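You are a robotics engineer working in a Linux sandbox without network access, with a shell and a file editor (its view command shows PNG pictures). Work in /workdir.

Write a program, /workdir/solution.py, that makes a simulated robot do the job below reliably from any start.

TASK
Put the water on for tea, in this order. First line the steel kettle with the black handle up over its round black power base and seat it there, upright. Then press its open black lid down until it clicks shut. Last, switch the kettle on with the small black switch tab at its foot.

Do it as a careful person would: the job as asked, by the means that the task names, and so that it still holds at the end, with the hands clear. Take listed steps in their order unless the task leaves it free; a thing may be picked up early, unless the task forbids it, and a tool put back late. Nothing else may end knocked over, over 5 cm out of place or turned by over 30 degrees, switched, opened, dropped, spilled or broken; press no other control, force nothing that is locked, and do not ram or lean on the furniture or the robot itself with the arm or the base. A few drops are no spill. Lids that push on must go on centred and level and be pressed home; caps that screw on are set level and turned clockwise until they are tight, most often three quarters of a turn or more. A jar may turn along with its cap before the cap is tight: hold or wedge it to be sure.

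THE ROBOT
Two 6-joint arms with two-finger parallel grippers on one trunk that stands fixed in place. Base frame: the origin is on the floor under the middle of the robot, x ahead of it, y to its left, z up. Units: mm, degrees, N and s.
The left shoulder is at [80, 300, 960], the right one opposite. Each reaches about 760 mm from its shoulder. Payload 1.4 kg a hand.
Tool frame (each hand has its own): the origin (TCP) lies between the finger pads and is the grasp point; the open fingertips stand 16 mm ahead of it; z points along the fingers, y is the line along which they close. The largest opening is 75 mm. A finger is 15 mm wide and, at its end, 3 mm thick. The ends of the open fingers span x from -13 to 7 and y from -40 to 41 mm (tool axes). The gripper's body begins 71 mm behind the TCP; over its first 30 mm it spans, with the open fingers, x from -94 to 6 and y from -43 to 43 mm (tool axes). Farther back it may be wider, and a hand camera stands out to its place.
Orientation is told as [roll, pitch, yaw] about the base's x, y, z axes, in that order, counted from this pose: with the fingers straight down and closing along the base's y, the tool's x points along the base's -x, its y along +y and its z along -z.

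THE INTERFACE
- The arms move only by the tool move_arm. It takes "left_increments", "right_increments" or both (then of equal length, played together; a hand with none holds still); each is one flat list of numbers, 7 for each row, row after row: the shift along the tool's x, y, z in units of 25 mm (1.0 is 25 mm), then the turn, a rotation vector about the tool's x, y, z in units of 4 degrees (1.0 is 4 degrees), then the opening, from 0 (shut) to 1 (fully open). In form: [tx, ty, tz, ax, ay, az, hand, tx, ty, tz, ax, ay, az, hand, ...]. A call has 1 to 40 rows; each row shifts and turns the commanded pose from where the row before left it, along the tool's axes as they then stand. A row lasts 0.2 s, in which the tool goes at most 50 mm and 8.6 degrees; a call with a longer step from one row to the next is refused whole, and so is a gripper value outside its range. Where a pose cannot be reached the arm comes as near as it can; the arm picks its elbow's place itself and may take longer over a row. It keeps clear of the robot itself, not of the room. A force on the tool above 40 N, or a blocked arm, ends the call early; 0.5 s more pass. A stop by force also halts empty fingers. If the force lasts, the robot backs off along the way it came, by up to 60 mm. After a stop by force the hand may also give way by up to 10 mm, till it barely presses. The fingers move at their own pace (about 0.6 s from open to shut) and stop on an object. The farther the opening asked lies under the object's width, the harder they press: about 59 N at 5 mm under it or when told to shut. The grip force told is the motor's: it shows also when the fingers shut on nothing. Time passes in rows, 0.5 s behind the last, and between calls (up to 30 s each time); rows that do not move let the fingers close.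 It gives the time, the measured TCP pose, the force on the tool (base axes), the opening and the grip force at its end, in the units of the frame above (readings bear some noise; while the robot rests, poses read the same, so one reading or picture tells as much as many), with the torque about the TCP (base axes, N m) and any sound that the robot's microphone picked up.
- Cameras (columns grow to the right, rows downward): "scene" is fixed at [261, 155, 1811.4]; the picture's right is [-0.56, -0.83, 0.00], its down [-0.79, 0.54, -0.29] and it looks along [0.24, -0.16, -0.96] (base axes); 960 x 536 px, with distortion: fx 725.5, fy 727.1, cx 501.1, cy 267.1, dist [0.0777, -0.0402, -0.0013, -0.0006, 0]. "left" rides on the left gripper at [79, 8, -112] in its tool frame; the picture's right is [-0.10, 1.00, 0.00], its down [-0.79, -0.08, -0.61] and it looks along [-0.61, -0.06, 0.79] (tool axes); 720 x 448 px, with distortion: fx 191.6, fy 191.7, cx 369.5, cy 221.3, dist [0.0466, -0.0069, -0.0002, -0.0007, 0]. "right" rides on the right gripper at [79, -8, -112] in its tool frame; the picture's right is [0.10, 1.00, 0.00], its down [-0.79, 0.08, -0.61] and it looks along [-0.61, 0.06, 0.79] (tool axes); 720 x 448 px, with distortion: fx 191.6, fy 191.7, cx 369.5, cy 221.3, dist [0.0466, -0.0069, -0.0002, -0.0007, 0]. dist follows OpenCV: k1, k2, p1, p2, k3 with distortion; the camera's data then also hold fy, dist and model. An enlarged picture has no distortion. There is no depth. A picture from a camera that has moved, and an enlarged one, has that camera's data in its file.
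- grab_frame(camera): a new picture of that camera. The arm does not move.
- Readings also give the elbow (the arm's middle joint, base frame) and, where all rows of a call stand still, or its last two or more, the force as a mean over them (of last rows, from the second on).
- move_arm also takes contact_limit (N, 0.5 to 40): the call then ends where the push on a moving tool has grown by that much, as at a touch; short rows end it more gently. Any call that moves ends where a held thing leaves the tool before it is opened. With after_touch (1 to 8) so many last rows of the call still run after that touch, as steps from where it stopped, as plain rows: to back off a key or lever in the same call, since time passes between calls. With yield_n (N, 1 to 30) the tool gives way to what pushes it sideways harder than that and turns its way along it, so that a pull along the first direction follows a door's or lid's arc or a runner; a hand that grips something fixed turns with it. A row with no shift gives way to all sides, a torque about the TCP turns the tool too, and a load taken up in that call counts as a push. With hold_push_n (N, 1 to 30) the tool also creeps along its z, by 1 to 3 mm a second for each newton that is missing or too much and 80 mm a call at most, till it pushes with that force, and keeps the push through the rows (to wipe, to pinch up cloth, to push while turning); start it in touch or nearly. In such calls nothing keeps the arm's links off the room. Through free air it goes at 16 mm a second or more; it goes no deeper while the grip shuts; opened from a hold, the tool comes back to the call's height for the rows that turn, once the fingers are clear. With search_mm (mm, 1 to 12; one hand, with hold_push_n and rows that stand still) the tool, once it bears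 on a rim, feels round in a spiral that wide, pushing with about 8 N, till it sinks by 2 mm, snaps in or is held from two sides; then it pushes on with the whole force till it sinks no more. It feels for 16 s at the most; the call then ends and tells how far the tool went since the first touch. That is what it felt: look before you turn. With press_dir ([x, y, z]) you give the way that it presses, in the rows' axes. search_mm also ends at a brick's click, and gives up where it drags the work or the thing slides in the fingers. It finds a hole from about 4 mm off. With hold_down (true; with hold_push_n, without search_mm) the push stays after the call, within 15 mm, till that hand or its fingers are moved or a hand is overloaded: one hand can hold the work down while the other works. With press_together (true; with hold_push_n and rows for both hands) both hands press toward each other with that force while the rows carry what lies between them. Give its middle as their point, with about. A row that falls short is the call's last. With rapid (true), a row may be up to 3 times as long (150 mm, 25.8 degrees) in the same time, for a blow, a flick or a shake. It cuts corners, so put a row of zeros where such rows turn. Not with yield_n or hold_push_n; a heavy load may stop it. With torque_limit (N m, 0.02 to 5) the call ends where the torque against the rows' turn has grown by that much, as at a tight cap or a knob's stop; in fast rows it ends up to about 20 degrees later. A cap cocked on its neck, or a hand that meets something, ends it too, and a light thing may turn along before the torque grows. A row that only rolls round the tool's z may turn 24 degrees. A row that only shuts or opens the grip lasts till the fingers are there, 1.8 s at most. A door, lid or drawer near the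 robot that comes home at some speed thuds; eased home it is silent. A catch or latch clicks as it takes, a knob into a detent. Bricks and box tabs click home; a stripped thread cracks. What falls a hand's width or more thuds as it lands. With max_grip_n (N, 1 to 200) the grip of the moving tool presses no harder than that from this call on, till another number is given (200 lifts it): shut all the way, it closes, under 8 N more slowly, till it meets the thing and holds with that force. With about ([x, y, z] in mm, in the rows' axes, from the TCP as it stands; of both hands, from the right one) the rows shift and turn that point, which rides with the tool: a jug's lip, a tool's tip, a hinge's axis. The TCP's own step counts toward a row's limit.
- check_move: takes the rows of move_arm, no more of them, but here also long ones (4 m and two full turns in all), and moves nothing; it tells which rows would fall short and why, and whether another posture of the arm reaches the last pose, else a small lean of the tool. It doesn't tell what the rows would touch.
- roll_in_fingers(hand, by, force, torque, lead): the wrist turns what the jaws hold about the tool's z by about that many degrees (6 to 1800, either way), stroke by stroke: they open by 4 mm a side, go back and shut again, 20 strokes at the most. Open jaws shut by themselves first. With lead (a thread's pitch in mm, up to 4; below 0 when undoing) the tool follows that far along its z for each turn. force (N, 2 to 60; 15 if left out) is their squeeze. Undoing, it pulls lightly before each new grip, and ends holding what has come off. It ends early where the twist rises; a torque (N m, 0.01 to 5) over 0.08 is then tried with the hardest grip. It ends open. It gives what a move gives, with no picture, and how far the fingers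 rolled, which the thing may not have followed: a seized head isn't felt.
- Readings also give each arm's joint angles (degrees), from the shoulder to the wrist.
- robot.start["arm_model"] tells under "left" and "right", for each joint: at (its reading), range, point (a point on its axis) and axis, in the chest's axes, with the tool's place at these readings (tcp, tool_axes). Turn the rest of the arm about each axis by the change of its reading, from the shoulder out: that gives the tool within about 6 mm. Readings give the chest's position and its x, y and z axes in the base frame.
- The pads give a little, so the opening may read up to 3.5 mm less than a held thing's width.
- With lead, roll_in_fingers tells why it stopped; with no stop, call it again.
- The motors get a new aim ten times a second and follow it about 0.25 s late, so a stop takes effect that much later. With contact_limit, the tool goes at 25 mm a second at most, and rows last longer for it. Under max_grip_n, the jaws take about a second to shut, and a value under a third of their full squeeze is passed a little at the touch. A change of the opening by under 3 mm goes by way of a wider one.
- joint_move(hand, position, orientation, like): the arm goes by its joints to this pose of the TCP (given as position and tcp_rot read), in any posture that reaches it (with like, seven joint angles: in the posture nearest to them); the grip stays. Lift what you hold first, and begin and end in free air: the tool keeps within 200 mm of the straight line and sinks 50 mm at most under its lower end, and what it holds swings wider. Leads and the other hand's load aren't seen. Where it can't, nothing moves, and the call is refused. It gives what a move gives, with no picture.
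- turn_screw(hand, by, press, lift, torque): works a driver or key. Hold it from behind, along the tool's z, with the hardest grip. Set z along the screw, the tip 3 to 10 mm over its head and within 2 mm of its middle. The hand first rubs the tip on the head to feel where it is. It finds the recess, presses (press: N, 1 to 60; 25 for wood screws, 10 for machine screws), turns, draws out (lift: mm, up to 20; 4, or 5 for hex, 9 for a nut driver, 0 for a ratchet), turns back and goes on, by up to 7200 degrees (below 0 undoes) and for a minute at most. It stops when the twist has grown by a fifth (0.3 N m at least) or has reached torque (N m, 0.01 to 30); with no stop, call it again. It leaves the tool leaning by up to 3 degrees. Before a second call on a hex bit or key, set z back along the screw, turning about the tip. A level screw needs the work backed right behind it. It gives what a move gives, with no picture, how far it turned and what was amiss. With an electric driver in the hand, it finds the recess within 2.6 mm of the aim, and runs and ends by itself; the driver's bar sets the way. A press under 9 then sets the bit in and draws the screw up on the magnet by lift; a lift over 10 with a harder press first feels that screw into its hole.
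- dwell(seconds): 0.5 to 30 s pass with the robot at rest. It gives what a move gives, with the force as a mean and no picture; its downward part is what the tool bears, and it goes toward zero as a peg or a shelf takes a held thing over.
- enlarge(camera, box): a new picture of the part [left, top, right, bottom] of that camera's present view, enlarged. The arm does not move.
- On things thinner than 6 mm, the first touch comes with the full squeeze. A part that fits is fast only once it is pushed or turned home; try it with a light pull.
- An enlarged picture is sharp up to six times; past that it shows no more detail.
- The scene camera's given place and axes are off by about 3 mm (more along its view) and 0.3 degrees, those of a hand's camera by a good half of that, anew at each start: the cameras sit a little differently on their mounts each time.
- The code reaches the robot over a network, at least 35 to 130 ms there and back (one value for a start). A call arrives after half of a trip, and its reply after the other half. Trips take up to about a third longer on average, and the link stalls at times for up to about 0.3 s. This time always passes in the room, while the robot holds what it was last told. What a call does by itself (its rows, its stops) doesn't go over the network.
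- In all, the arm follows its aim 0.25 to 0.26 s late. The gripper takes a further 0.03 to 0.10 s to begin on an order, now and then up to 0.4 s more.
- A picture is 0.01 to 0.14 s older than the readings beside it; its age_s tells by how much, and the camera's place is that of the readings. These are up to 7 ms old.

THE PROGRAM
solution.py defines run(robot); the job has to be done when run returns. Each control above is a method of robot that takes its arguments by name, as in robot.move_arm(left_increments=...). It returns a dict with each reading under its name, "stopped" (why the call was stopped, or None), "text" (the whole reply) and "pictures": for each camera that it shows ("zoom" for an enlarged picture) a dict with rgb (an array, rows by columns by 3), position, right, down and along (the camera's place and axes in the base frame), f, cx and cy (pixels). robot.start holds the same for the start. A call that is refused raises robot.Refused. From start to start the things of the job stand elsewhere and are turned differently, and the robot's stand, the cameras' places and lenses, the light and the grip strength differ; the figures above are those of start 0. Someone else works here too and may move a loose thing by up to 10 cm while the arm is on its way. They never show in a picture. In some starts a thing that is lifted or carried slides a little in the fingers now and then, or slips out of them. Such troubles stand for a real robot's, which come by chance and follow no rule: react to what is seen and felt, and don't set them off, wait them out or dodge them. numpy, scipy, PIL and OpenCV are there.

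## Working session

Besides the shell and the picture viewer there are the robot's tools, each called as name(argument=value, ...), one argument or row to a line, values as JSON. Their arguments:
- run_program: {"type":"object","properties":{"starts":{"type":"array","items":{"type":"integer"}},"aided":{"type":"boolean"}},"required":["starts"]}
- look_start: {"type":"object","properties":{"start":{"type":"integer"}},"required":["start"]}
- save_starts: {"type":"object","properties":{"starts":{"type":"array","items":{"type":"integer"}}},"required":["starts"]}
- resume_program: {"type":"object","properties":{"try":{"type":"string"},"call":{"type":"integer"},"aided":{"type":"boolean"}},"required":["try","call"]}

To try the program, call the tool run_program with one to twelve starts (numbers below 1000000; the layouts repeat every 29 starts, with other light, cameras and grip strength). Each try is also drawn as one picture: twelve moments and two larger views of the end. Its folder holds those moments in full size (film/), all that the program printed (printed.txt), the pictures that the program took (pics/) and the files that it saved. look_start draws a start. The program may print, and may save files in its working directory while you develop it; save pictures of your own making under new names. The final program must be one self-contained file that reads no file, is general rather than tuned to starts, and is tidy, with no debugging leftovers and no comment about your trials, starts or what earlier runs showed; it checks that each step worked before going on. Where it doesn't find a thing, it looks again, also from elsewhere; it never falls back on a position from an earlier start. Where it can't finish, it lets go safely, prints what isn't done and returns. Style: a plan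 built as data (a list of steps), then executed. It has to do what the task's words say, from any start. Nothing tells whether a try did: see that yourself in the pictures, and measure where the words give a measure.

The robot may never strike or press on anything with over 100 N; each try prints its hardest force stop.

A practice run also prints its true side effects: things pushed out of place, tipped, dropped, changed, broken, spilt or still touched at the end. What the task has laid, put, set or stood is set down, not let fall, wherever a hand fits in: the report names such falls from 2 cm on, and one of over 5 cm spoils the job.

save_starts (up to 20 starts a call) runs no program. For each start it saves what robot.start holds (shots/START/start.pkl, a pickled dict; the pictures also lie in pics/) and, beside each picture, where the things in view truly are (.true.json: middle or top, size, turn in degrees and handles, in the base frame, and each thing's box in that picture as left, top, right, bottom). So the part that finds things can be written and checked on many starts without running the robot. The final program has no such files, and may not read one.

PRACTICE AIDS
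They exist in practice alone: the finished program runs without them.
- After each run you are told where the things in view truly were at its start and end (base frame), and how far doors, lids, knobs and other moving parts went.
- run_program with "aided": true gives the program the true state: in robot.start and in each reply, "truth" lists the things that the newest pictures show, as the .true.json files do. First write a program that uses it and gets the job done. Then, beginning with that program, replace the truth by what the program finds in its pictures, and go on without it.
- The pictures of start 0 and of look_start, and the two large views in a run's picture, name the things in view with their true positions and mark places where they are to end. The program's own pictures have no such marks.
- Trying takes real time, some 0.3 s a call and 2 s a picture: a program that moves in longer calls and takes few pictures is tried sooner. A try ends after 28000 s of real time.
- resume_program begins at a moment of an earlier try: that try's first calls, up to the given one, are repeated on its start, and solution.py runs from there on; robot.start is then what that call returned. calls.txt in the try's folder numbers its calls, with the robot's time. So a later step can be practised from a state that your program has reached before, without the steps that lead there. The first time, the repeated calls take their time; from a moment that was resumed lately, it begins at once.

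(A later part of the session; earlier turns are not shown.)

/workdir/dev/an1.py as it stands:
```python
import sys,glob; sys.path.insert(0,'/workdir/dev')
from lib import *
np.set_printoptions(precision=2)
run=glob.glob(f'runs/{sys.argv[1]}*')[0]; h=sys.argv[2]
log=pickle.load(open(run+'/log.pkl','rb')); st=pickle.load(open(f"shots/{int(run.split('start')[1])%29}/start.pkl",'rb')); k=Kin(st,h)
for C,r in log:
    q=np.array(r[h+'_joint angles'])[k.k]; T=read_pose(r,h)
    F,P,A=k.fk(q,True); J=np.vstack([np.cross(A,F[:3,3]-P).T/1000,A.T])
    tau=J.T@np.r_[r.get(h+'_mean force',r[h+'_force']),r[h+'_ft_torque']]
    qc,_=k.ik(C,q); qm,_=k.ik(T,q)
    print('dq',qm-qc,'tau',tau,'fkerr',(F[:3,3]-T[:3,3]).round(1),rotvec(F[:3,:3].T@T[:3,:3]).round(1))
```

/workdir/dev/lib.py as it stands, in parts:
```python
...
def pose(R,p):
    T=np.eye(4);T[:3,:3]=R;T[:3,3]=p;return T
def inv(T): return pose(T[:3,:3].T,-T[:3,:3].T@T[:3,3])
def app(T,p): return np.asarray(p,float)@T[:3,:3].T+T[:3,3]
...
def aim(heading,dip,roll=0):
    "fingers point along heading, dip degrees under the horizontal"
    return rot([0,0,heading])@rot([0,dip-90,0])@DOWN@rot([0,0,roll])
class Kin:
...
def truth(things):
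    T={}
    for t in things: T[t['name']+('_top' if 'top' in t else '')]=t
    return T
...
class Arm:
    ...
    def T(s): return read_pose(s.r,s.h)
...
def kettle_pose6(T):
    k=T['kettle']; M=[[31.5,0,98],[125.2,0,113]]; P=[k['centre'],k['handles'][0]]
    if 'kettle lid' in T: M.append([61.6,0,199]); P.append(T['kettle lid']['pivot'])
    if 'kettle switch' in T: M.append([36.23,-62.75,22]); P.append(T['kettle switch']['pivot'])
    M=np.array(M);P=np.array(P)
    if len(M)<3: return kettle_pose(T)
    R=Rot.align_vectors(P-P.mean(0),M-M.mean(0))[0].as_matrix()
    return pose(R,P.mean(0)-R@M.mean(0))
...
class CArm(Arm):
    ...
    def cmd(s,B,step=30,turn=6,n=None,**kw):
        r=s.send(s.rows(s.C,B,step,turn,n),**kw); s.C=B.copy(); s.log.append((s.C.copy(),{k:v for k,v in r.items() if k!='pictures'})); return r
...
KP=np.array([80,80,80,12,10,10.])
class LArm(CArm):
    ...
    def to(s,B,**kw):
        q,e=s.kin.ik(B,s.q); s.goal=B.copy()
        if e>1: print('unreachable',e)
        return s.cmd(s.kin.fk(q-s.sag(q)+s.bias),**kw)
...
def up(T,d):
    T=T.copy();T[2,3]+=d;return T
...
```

run_program(
  starts=[1],
  aided=true,
)

```text
start 1: the program ran to its end; ended at 44 s after 43 calls; force stops 0; side effects: kettle is still touched; picture: runs/009_start1/film.png
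truly, at the start (base frame, mm): kettle middle [494.0, -86.0, 858.0], turned -135.0 degrees; kettle base top [718.0, 118.0, 777.0], turned 172.0 degrees; kettle lid middle [479.0, -102.0, 1016.0], turned to 81.8 degrees (shut 0.0, open 82.0); kettle switch middle [409.0, -35.0, 782.0], turned to 0.0 degrees (shut 0.0, open 14.0); gym card middle [612.0, -216.0, 761.0], turned -130.0 degrees; library card middle [665.0, -269.0, 761.0], turned -135.0 degrees; kettle base middle [718.0, 118.0, 771.0], turned -98.0 degrees; old drive middle [799.0, -389.0, 765.0], turned -50.0 degrees
truly, at the end (base frame, mm): kettle middle [480.0, -83.0, 860.0], turned -132.0 degrees; kettle base top [718.0, 118.0, 777.0], turned 172.0 degrees; kettle lid middle [470.0, -104.0, 1018.0], turned to 81.9 degrees (shut 0.0, open 82.0); kettle switch middle [390.0, -35.0, 788.0], turned to 0.0 degrees (shut 0.0, open 14.0); gym card middle [612.0, -216.0, 761.0], turned -130.0 degrees; library card middle [665.0, -269.0, 761.0], turned -135.0 degrees; card shredder middle [834.0, -156.0, 860.0], turned -45.0 degrees; card shredder power button middle [822.0, -252.0, 930.0], slid to -0.0 (shut 0.0, open 2.0); kettle base middle [718.0, 118.0, 771.0], turned -98.0 degrees; old drive middle [799.0, -389.0, 765.0], turned -50.0 degrees
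truly, parts that move: kettle lid turns from 0 (shut) to 82 (open) degrees: 81.8 at the start, 81.8 to 82 on the way, 81.9 at the end; kettle switch turns from 0 (shut) to 14 (open) degrees: 0 at the start, 0 to 0 on the way, 0 at the end; card shredder power button slides from 0 (shut) to 2 (open) mm: -0 at the start, -0 to -0 on the way, -0 at the end
 foot [528.  -44.  749.3] rpy [  -6.4    4.2 -134.5]
grip 53.1 25.7
shut err [ 0.9 -0.5  0.   0.8 -0.2  0. ] foot [516.  -63.6 759.8] rpy [  -0.    -0.1 -134.9] | seen [ 89.5   1.4 180.2] [-0.6  0.6  0.1] 0.82 F [-1.2  1.6  0.9] M [0.33, -0.38, -0.17] gap 25.7 
load4 err [ 1.6  0.1  1.1  1.  -0.4  0.1] foot [516.  -63.6 759.8] rpy [  -0.    -0.1 -134.9] | seen [ 89.5   1.5 180. ] [-0.7  1.2  0. ] 0.81 F [ 2.1 -2.5 -5. ] M [-0.03, -0.13, -0.01] gap 25.3 
load7 err [ 1.5  0.2  2.   0.9 -0.5  0.2] foot [516.  -63.6 759.8] rpy [  -0.    -0.1 -134.9] | seen [ 89.7   1.2 180.2] [-0.7  1.4  0.1] 0.84 F [ 1.9 -3.3 -7.3] M [-0.28, -0.06, 0.04] gap 25.3 
load9 err [ 1.3  0.1  2.3  0.9 -0.5  0.3] foot [516.  -63.6 759.8] rpy [  -0.    -0.1 -134.9] | seen [ 89.7   1.3 180. ] [-0.8  1.5  0.1] 0.86 F [ 0.9 -1.1 -8.8] M [-0.34, 0.17, -0.03] gap 25.3 
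load11 err [ 1.6  0.3  2.7  1.  -0.6  0.3] foot [516.  -63.6 759.8] rpy [  -0.    -0.1 -134.9] | seen [ 89.5   1.5 180.4] [-0.9  1.5  0. ] 0.86 F [  0.6  -1.8 -10.7] M [-0.55, 0.4, -0.01] gap 25.3 
up   err [  1.3   1.  -12.9   2.3   0.5   0.4] foot [512.6 -59.5 769.3] rpy [  -1.6    0.2 -134.5] | seen [ 89.7   1.1 180.5] [-0.9  1.7  0.1] 0.76 F [  4.1  -4.8 -14.5] M [-0.67, 0.49, 0.04] gap 25.3 
trim err [ 0.   0.9 -3.8  0.7  0.5  0.2] foot [512.4 -63.8 776.3] rpy [  -0.8   -0.9 -135.1] | seen [ 89.6   1.2 181. ] [-1.   1.4 -0. ] 0.79 F [  2.1  -4.1 -13.6] M [-0.49, 0.58, 0.12] gap 25.3 
hold err [-0.2  0.8 -3.9  0.7  0.5  0.2] foot [511.9 -63.4 776.5] rpy [  -0.7   -0.7 -134.8] | seen [ 89.8   1.4 180.6] [-0.9  1.5  0. ] 0.77 F [  2.7  -4.1 -13.2] M [-0.52, 0.56, 0.13] gap 25.3 
 t 36.7 dp [   1.4   -1.4 -124. ] dq [-0.1  5.5  2.6 13.9 -0.2  1.2] F [  3.2  -4.6 -13.8] M [-0.52, 0.56, 0.13] gap 25.3 
up   err [-0.4  1.5 -2.3 -0.   0.1  0.2] foot [512.8 -65.1 802.5] rpy [   0.    -1.1 -134.9] | seen [ 89.9   1.5 180.8] [-0.9  1.5 -0. ] 0.79 F [  2.8  -2.3 -14. ] M [-0.64, 0.46, 0.04] gap 25.3 
 t 40.3 dp [   2.8   -3.  -123.6] dq [-0.1  5.5  3.1 12.5 -0.3  1.1] F [  2.2  -3.  -14.2] M [-0.64, 0.46, 0.04] gap 25.3 
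STOP stopped in row 5 (left hand): the arm was blocked; the commanded pose is now the measured one
dn   err [ -7.1   1.5 -21.6   4.9   4.2  -0.7] foot [499.3 -57.4 762.3] rpy [  -1.7    0.2 -131.9] | seen [ 88.8   2.5 180.2] [-4.7  0.8 -4.2] 0.79 F [-1.4 -1.  -1.8] M [-0.25, 0.31, 0.12] gap 24.9 
 t 44.3 dp [  -5.5   -0.7 -141.7] dq [ 0.2  4.2  3.3 20.4 -0.9  1.9] F [-1.2 -0.8 -1.2] M [-0.25, 0.31, 0.12] gap 24.9
```

```bash
cd /workdir; head -c 1700 runs/009*/printed.txt | tr -s ' '
```

```text
seen tcp [134.8 -74.9 204.2] [ 6.8 -5.2 -1. ] 0.94 foot [528.5 -41.8 746.5] rpy [ -6.1 5. -134.3]
seen tcp [114.7 -34.3 175.7] [-0.4 0.6 0.3] 0.84 foot [529.1 -43.4 748.1] rpy [ -6.3 4.6 -134.4]
seen tcp [113.6 -32.9 173.4] [-1. 0.5 -0.1] 0.85 foot [529.5 -43.5 748.5] rpy [ -6.2 4.6 -134.4]
seen tcp [ 99.8 -11.8 177.4] [-0.1 0.4 0.3] 0.83 foot [528.3 -44. 748.9] rpy [ -6.4 4.3 -134.5]
seen tcp [ 90.9 -0.1 179.6] [ 0.1 0.2 -0.2] 0.82 foot [528. -44. 749.3] rpy [ -6.4 4.2 -134.5]
grip 53.1 25.7
shut err [ 0.9 -0.5 0. 0.8 -0.2 0. ] foot [516. -63.6 759.8] rpy [ -0. -0.1 -134.9] | seen [ 89.5 1.4 180.2] [-0.6 0.6 0.1] 0.82 F [-1.2 1.6 0.9] M [0.33, -0.38, -0.17] gap 25.7 
load4 err [ 1.6 0.1 1.1 1. -0.4 0.1] foot [516. -63.6 759.8] rpy [ -0. -0.1 -134.9] | seen [ 89.5 1.5 180. ] [-0.7 1.2 0. ] 0.81 F [ 2.1 -2.5 -5. ] M [-0.03, -0.13, -0.01] gap 25.3 
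load7 err [ 1.5 0.2 2. 0.9 -0.5 0.2] foot [516. -63.6 759.8] rpy [ -0. -0.1 -134.9] | seen [ 89.7 1.2 180.2] [-0.7 1.4 0.1] 0.84 F [ 1.9 -3.3 -7.3] M [-0.28, -0.06, 0.04] gap 25.3 
load9 err [ 1.3 0.1 2.3 0.9 -0.5 0.3] foot [516. -63.6 759.8] rpy [ -0. -0.1 -134.9] | seen [ 89.7 1.3 180. ] [-0.8 1.5 0.1] 0.86 F [ 0.9 -1.1 -8.8] M [-0.34, 0.17, -0.03] gap 25.3 
load11 err [ 1.6 0.3 2.7 1. -0.6 0.3] foot [516. -63.6 759.8] rpy [ -0. -0.1 -134.9] | seen [ 89.5 1.5 180.4] [-0.9 1.5 0. ] 0.86 F [ 0.6 -1.8 -10.7] M [-0.55, 0.4, -0.01] gap 25.3 
up err [ 1.3 1. -12.9 2.3 0.5 0.4] foot [512.6 -59.5 769.3] rpy [ -1.6 0.2 -134.5] | seen [ 89.7 1.1 180.5] [-0.9 1.7 0.1] 0.76 F [ 4.1 -4.8 -14.5] M [-0.67, 0.49, 0.04] 
```

```bash
cd /workdir; python3 dev/an1.py 009 left | tail -9 | cut -c1-100; python3 - <<'E'
import sys; sys.path.insert(0,'dev')
from lib import *
log=pickle.load(open('runs/009_start1/log.pkl','rb'))
for C,r in log[-9:]: print(r['time_s'],C[:3,3],r['left_position'],r['left_joint angles'])
print(log[-1][1]['text'][:200]); print([k for k in log[-1][1]])
E
tail -12 runs/009_start1/calls.txt | tr '\n' ';'
```

```text
dq [-0.12  1.58  0.66  4.36 -0.23 -0.43] tau [ 0.13  2.63  1.08  0.94 -0.28 -0.19] fkerr [0.2 0.6 0.
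dq [-0.08  2.68  1.41  7.58 -0.33  0.25] tau [ 0.49  3.75  1.66  1.27 -0.4  -0.03] fkerr [-0.3  0.  
dq [-0.02  3.41  1.89  9.85 -0.32  0.7 ] tau [ 0.09  4.78  2.82  1.73 -0.21 -0.01] fkerr [ 0.   0.4 
dq [-0.07  4.18  2.39 11.9  -0.52  0.94] tau [ 0.49  5.81  3.41  2.1  -0.35  0.15] fkerr [-0.2  0.2 
dq [-0.06  5.62  2.47 12.35 -0.42  1.18] tau [ 0.16  7.81  3.95  2.76 -0.63  0.15] fkerr [-0.2 -0.1 
dq [-0.13  5.4   2.57 13.16 -0.42  0.93] tau [ 0.53  8.04  4.11  2.86 -0.68  0.1 ] fkerr [-0.3  0.  
dq [-0.11  5.44  2.56 13.88 -0.2   1.16] tau [ 0.65  7.57  4.24  2.82 -0.55  0.02] fkerr [-0.5 -0.2 
dq [-0.11  5.53  3.02 12.59 -0.17  1.15] tau [ 0.95  8.18  4.59  2.86 -0.73  0.12] fkerr [0.  0.9 0.
dq [ 0.22  4.21  3.33 20.42 -0.93  1.9 ] tau [ 0.81  0.43  0.17  0.05 -0.22  0.39] fkerr [-0.1 -0.  
24.3 [ 472.5 -135.   959.3] [471.2, -132.1, 922.1] [55.0, 47.2, 0.0, 108.4, -61.9, 136.1, 84.5]
26.1 [ 473.3 -135.2  988.1] [471.1, -132.0, 923.0] [55.1, 47.2, 0.0, 108.4, -62.0, 136.2, 84.5]
28.0 [ 473.3 -134.4 1007.2] [470.9, -132.1, 923.3] [55.1, 47.2, 0.0, 108.4, -62.0, 136.3, 84.4]
29.9 [ 472.7 -133.  1026.1] [471.2, -131.9, 923.7] [55.1, 47.1, 0.0, 108.4, -62.1, 136.3, 84.3]
31.7 [ 471.4 -131.1 1052.4] [470.9, -131.2, 933.1] [55.1, 44.4, 0.0, 108.5, -57.6, 136.3, 84.5]
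32.9 [ 469.1 -130.1 1062.8] [470.0, -131.0, 941.7] [55.1, 43.1, 0.0, 108.9, -57.0, 136.1, 85.3]
33.9 [ 468.  -130.  1066.1] [469.6, -131.3, 942.2] [55.2, 43.1, 0.0, 108.9, -57.1, 136.2, 85.8]
38.7 [ 466.4 -127.7 1092.3] [469.2, -130.7, 968.8] [55.1, 39.2, 0.0, 109.0, -54.1, 136.2, 85.8]
42.7 [ 468.  -130.  1066.1] [462.7, -130.6, 924.6] [55.5, 41.9, 0.0, 109.6, -50.4, 135.5, 86.6]
time_s: 42.7
left_position: [462.7, -130.6, 924.6]
left_tcp_rot: [-82.1, -11.2, 79.0]
left_force: [-1.1, -1.2, -1.1]
left_ft_torque: [-0.38, 0.25, 0.15]
left_finger_gap: 24.9
left_gripper_force: 53.2

['stopped', 'text', 'time_s', 'left_position', 'left_tcp_rot', 'left_force', 'left_ft_torque', 'left_finger_gap', 'left_gripper_force', 'left_joint angles', 'left_elbow', 'right_position', 'right_tcp_rot', 'right_force', 'right_ft_torque', 'right_finger_gap', 'right_gripper_force', 'right_joint angles', 'right_elbow', "left joints allow a turn about the tool's z of", 'chest position', 'chest axes', 'stops so far', 'stopped in row 5 (left hand)', 'truth']
32 32.9 s move_arm;33 33.9 s move_arm;34 33.9 s grab_frame;35 36.7 s move_arm;36 36.8 s grab_frame;37 37.1 s enlarge;38 38.7 s move_arm;39 40.3 s move_arm;40 40.4 s grab_frame;41 42.7 s move_arm;42 44.3 s move_arm;43 44.4 s grab_frame;
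```

```bash
cd /workdir; cat > solution.py <<'E'
import sys; sys.path.insert(0,'/workdir/dev')
from lib import *
from vision import *
import lib
lib.KP[3]=10
def run(robot):
    h='left'
    st=pickle.load(open('/workdir/shots/1/start.pkl','rb')); robot.start['arm_model']=st['arm_model']
    log=pickle.load(open('/workdir/runs/009_start1/log.pkl','rb'))
    a=LArm(robot,h); a.kin=Kin(st,h); a.C=log[-9][0].copy(); a.open=0
    g=pose(aim(125,0,-90),[91,0,180]); a.com=app(inv(g),[5,0,80]); G=a.T.copy()
    def kk(): return kettle_pose6(truth(a.r['truth']))
    def test(tag,d,n,**kw):
        B=a.C.copy(); B[:3,3]+=d; p0=a.T[:3,3].copy(); lag=np.linalg.norm(a.C[:3,3]-p0)
        r=a.cmd(B,n=n,**kw)
        print(tag,'lag0',round(lag),'moved',a.T[:3,3]-p0,'foot z',kk()[2,3].round(1),(r['stopped'] or '')[:60])
        if r['stopped']: a.C=a.T.copy()
        return r['stopped']
    for w in (4,6,8,10,11.5):
        a.weight=w
        for i in range(3): a.to(G,n=2)
        test(f'tiny w{w}',[0,0,-3],15)
    a.weight=12.5
    for n in (2,3,4):
        a.to(G,n=3); a.to(up(G,20),n=2); a.to(up(G,40),n=2)
        test(f'down n{n}',[0,0,-15],n)
    for n,d in ((10,-2),(10,-10),(20,-30)):
        a.to(G,n=3); a.to(up(G,20),n=2); a.to(up(G,40),n=2)
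        test(f'slow {n} {d}',[0,0,d],n)
E
```

```text
(no output)
```

```bash
cd /workdir; grep -n . runs/009_start1/calls.txt | sed -n 19,26p | tr '\n' ';'; python3 - <<'E'
import pickle
log=pickle.load(open('runs/009_start1/log.pkl','rb'))
print([r['time_s'] for C,r in log])
E
```

```text
19:19 20.5 s enlarge;20:20 22.5 s move_arm;21:21 22.6 s grab_frame;22:22 24.3 s move_arm;23:23 24.4 s grab_frame;24:24 26.1 s move_arm;25:25 26.2 s grab_frame;26:26 28.0 s move_arm;[4.8, 7.2, 10.1, 11.1, 12.8, 13.8, 15.2, 16.2, 17.4, 18.4, 19.4, 20.4, 24.3, 26.1, 28.0, 29.9, 31.7, 32.9, 33.9, 38.7, 42.7]
```

```bash
cd /workdir; ls; ls runs dev; cat solution.py; cat dev/lib.py
```

```text
dev
pics
runs
shots
solution.py
start0
view
dev:
__pycache__
an1.py
ba.py
cal.pkl
geo.py
hand.py
lib.py
model.json
montage.py
mp.py
reach.py
side.py
t1.py
tab.py
vision.py

runs:
002_start0
003_start0
004_start1
005_start1
006_start8
007_start1
008_start17
008_start3
008_start7
009_start1
import sys; sys.path.insert(0,'/workdir/dev')
from lib import *
from vision import *
import lib
lib.KP[3]=10
def run(robot):
    h='left'
    st=pickle.load(open('/workdir/shots/1/start.pkl','rb')); robot.start['arm_model']=st['arm_model']
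    log=pickle.load(open('/workdir/runs/009_start1/log.pkl','rb'))
    a=LArm(robot,h); a.kin=Kin(st,h); a.C=log[-9][0].copy(); a.open=0
    g=pose(aim(125,0,-90),[91,0,180]); a.com=app(inv(g),[5,0,80]); G=a.T.copy()
    def kk(): return kettle_pose6(truth(a.r['truth']))
    def test(tag,d,n,**kw):
        B=a.C.copy(); B[:3,3]+=d; p0=a.T[:3,3].copy(); lag=np.linalg.norm(a.C[:3,3]-p0)
        r=a.cmd(B,n=n,**kw)
        print(tag,'lag0',round(lag),'moved',a.T[:3,3]-p0,'foot z',kk()[2,3].round(1),(r['stopped'] or '')[:60])
        if r['stopped']: a.C=a.T.copy()
        return r['stopped']
    for w in (4,6,8,10,11.5):
        a.weight=w
        for i in range(3): a.to(G,n=2)
        test(f'tiny w{w}',[0,0,-3],15)
    a.weight=12.5
    for n in (2,3,4):
        a.to(G,n=3); a.to(up(G,20),n=2); a.to(up(G,40),n=2)
        test(f'down n{n}',[0,0,-15],n)
    for n,d in ((10,-2),(10,-10),(20,-30)):
        a.to(G,n=3); a.to(up(G,20),n=2); a.to(up(G,40),n=2)
        test(f'slow {n} {d}',[0,0,d],n)
import numpy as np, cv2, pickle, json
from scipy.spatial.transform import Rotation as Rot
from scipy.optimize import least_squares
np.set_printoptions(precision=1, suppress=True, linewidth=160)
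DOWN=np.diag([-1.,1,-1]); Z=np.array([0,0,1.])
def rot(v): return Rot.from_rotvec(np.asarray(v,float),degrees=True).as_matrix()
def rotvec(R): return Rot.from_matrix(R).as_rotvec(degrees=True)
def pose(R,p):
    T=np.eye(4);T[:3,:3]=R;T[:3,3]=p;return T
def inv(T): return pose(T[:3,:3].T,-T[:3,:3].T@T[:3,3])
def app(T,p): return np.asarray(p,float)@T[:3,:3].T+T[:3,3]
def read_pose(r,h): return pose(Rot.from_euler('xyz',r[h+'_tcp_rot'],degrees=True).as_matrix()@DOWN,r[h+'_position'])
def aim(heading,dip,roll=0):
    "fingers point along heading, dip degrees under the horizontal"
    return rot([0,0,heading])@rot([0,dip-90,0])@DOWN@rot([0,0,roll])
class Kin:
    def __init__(s,start,h):
        m=start['arm_model'][h]; k=[0,1,3,4,5,6]; s.k=k
        s.at=np.array(m['at'])[k]; s.range=np.array(m['range'])[k]
        c=np.array(start['chest position'])
        s.pt=np.array(m['point'])[k]+c; s.ax=np.array(m['axis'])[k]; s.ax/=np.linalg.norm(s.ax,axis=1)[:,None]
        u,_,v=np.linalg.svd(np.array(m['tool_axes']).T)
        s.T0=pose(u@v,np.array(m['tcp'])+c)
    def fk(s,q,full=False):
        T=np.eye(4);P=[];A=[]
        for a,p,d in zip(s.ax,s.pt,q-s.at):
            P.append(app(T,p));A.append(T[:3,:3]@a)
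            R=cv2.Rodrigues(a*np.radians(d))[0]; T=T@pose(R,p-R@p)
        T=T@s.T0
        return (T,np.array(P),np.array(A)) if full else T
    def ik(s,T,q=None):
        q=s.at.copy() if q is None else q.copy()
        for it in range(80):
            F,P,A=s.fk(q,True)
            e=np.r_[T[:3,3]-F[:3,3],200*cv2.Rodrigues(T[:3,:3]@F[:3,:3].T)[0].ravel()]
            if np.linalg.norm(e)<0.1: break
            J=np.vstack([np.cross(A,F[:3,3]-P).T,200*A.T])
            dq=np.degrees(np.linalg.solve(J.T@J+100*np.eye(6),J.T@e))
            dq*=min(1,20/np.abs(dq).max())
            q=np.clip(q+dq,s.range[:,0],s.range[:,1])
        return q,np.linalg.norm(e)
    def margin(s,q): return np.minimum(q-s.range[:,0],s.range[:,1]-q)
def truth(things):
    T={}
    for t in things: T[t['name']+('_top' if 'top' in t else '')]=t
    return T
def shot_truth(i):
    L=[]
    for c in ['left','right','scene']: L+=json.load(open(f'/workdir/shots/{i}/pics/000_{c}.true.json'))['things']
    return truth(L)
def kettle_pose(T):
    k=T['kettle']; R=rot([0,0,k['yaw']]); return pose(R,np.array(k['centre'])-R@[31.5,0,98])
def project(pic,P):
    P=np.asarray(P,float); d=P-np.asarray(pic['position'])
    x,y,z=d@np.asarray(pic['right']),d@np.asarray(pic['down']),d@np.asarray(pic['along'])
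    x=x/z;y=y/z
    if 'dist' in pic:
        k1,k2,p1,p2,k3=pic['dist']; r=x*x+y*y; g=1+r*(k1+r*(k2+r*k3))
        x,y=x*g+2*p1*x*y+p2*(r+2*x*x),y*g+p1*(r+2*y*y)+2*p2*x*y
    return np.stack([pic['cx']+pic['f']*x,pic['cy']+pic.get('fy',pic['f'])*y],-1)
def load_pic(path):
    p=json.load(open(path.replace('.png','.json'))); p['rgb']=cv2.imread(path)[:,:,::-1].copy(); return p
class Arm:
    def __init__(s,robot,h):
        s.robot=robot;s.h=h;s.r=robot.start;s.open=1.0
    @property
    def T(s): return read_pose(s.r,s.h)
    def rows(s,A,B,step=30,turn=6,n=None):
        d=B[:3,3]-A[:3,3]; w=rotvec(A[:3,:3].T@B[:3,:3])
        n=n or max(1,int(np.ceil(max(np.linalg.norm(d)/step,np.linalg.norm(w)/turn))))
        out=[]
        for i in range(n):
            R=A[:3,:3]@rot(w*i/n)
            out.append(np.r_[R.T@d/n/25,w/n/4,s.open])
        return out
    def send(s,rows,**kw):
        for i in range(0,len(rows),40):
            s.r=s.robot.move_arm(**{s.h+'_increments':[float(x) for x in np.ravel(rows[i:i+40])]},**kw)
            if s.r['stopped']: print('STOP',s.r['stopped']); break
        return s.r
    def go(s,B,step=30,turn=6,**kw): return s.send(s.rows(s.T,B,step,turn),**kw)
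    def shift(s,d,step=30,**kw):
        B=s.T.copy();B[:3,3]+=d; return s.go(B,step,**kw)
    def grip(s,o,n=5,**kw):
        s.open=o; return s.send([np.r_[np.zeros(6),o]]*n,**kw)
    def show(s,tag=''):
        r=s.r;h=s.h
        print(tag,'t',r['time_s'],'p',r[h+'_position'],'rot',r[h+'_tcp_rot'],'F',r.get(h+'_mean force',r[h+'_force']),'M',r[h+'_ft_torque'],'gap',r[h+'_finger_gap'],r[h+'_gripper_force'],'q',r[h+'_joint angles'], {k:v for k,v in r.items() if 'sound' in k or 'heard' in k})
def kettle_pose6(T):
    k=T['kettle']; M=[[31.5,0,98],[125.2,0,113]]; P=[k['centre'],k['handles'][0]]
    if 'kettle lid' in T: M.append([61.6,0,199]); P.append(T['kettle lid']['pivot'])
    if 'kettle switch' in T: M.append([36.23,-62.75,22]); P.append(T['kettle switch']['pivot'])
    M=np.array(M);P=np.array(P)
    if len(M)<3: return kettle_pose(T)
    R=Rot.align_vectors(P-P.mean(0),M-M.mean(0))[0].as_matrix()
    return pose(R,P.mean(0)-R@M.mean(0))
def kdesc(K):
    e=Rot.from_matrix(K[:3,:3]).as_euler('xyz',degrees=True)
    return f'foot {K[:3,3]} rpy {e}'
class CArm(Arm):
    "tracks the commanded pose"
    def __init__(s,robot,h):
        super().__init__(robot,h); s.C=s.T.copy(); s.kin=Kin(robot.start,h); s.log=[]
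    def cmd(s,B,step=30,turn=6,n=None,**kw):
        r=s.send(s.rows(s.C,B,step,turn,n),**kw); s.C=B.copy(); s.log.append((s.C.copy(),{k:v for k,v in r.items() if k!='pictures'})); return r
    @property
    def q(s): return np.array(s.r[s.h+'_joint angles'])[s.kin.k]
    def brief(s,tag=''):
        r=s.r;h=s.h; qc,e=s.kin.ik(s.C,s.q); qm,_=s.kin.ik(s.T,s.q)
        print(tag,'t',r['time_s'],'dp',s.T[:3,3]-s.C[:3,3],'dq',qm-qc,'F',np.array(r.get(h+'_mean force',r[h+'_force'])),'M',r[h+'_ft_torque'],'gap',r[h+'_finger_gap'],r['stopped'] or '')
KP=np.array([80,80,80,12,10,10.])
class LArm(CArm):
    def __init__(s,robot,h):
        super().__init__(robot,h); s.bias=np.zeros(6); s.weight=0; s.com=np.zeros(3); s.goal=s.T.copy()
    def sag(s,q):
        F,P,A=s.kin.fk(q,True); c=app(F,s.com)
        tau=(np.cross(A,c-P)@[0,0,-s.weight])/1000
        return np.degrees(tau/KP)
    def to(s,B,**kw):
        q,e=s.kin.ik(B,s.q); s.goal=B.copy()
        if e>1: print('unreachable',e)
        return s.cmd(s.kin.fk(q-s.sag(q)+s.bias),**kw)
    def trim(s,gain=0.8):
        qg,_=s.kin.ik(s.goal,s.q); qm,_=s.kin.ik(s.T,s.q); s.bias+=gain*(qg-qm)
        return s.to(s.goal,n=2)
    def err(s): return np.r_[s.T[:3,3]-s.goal[:3,3],rotvec(s.T[:3,:3]@s.goal[:3,:3].T)]
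def up(T,d):
    T=T.copy();T[2,3]+=d;return T
def back(T,d): return T@pose(np.eye(3),[0,0,-d])
```

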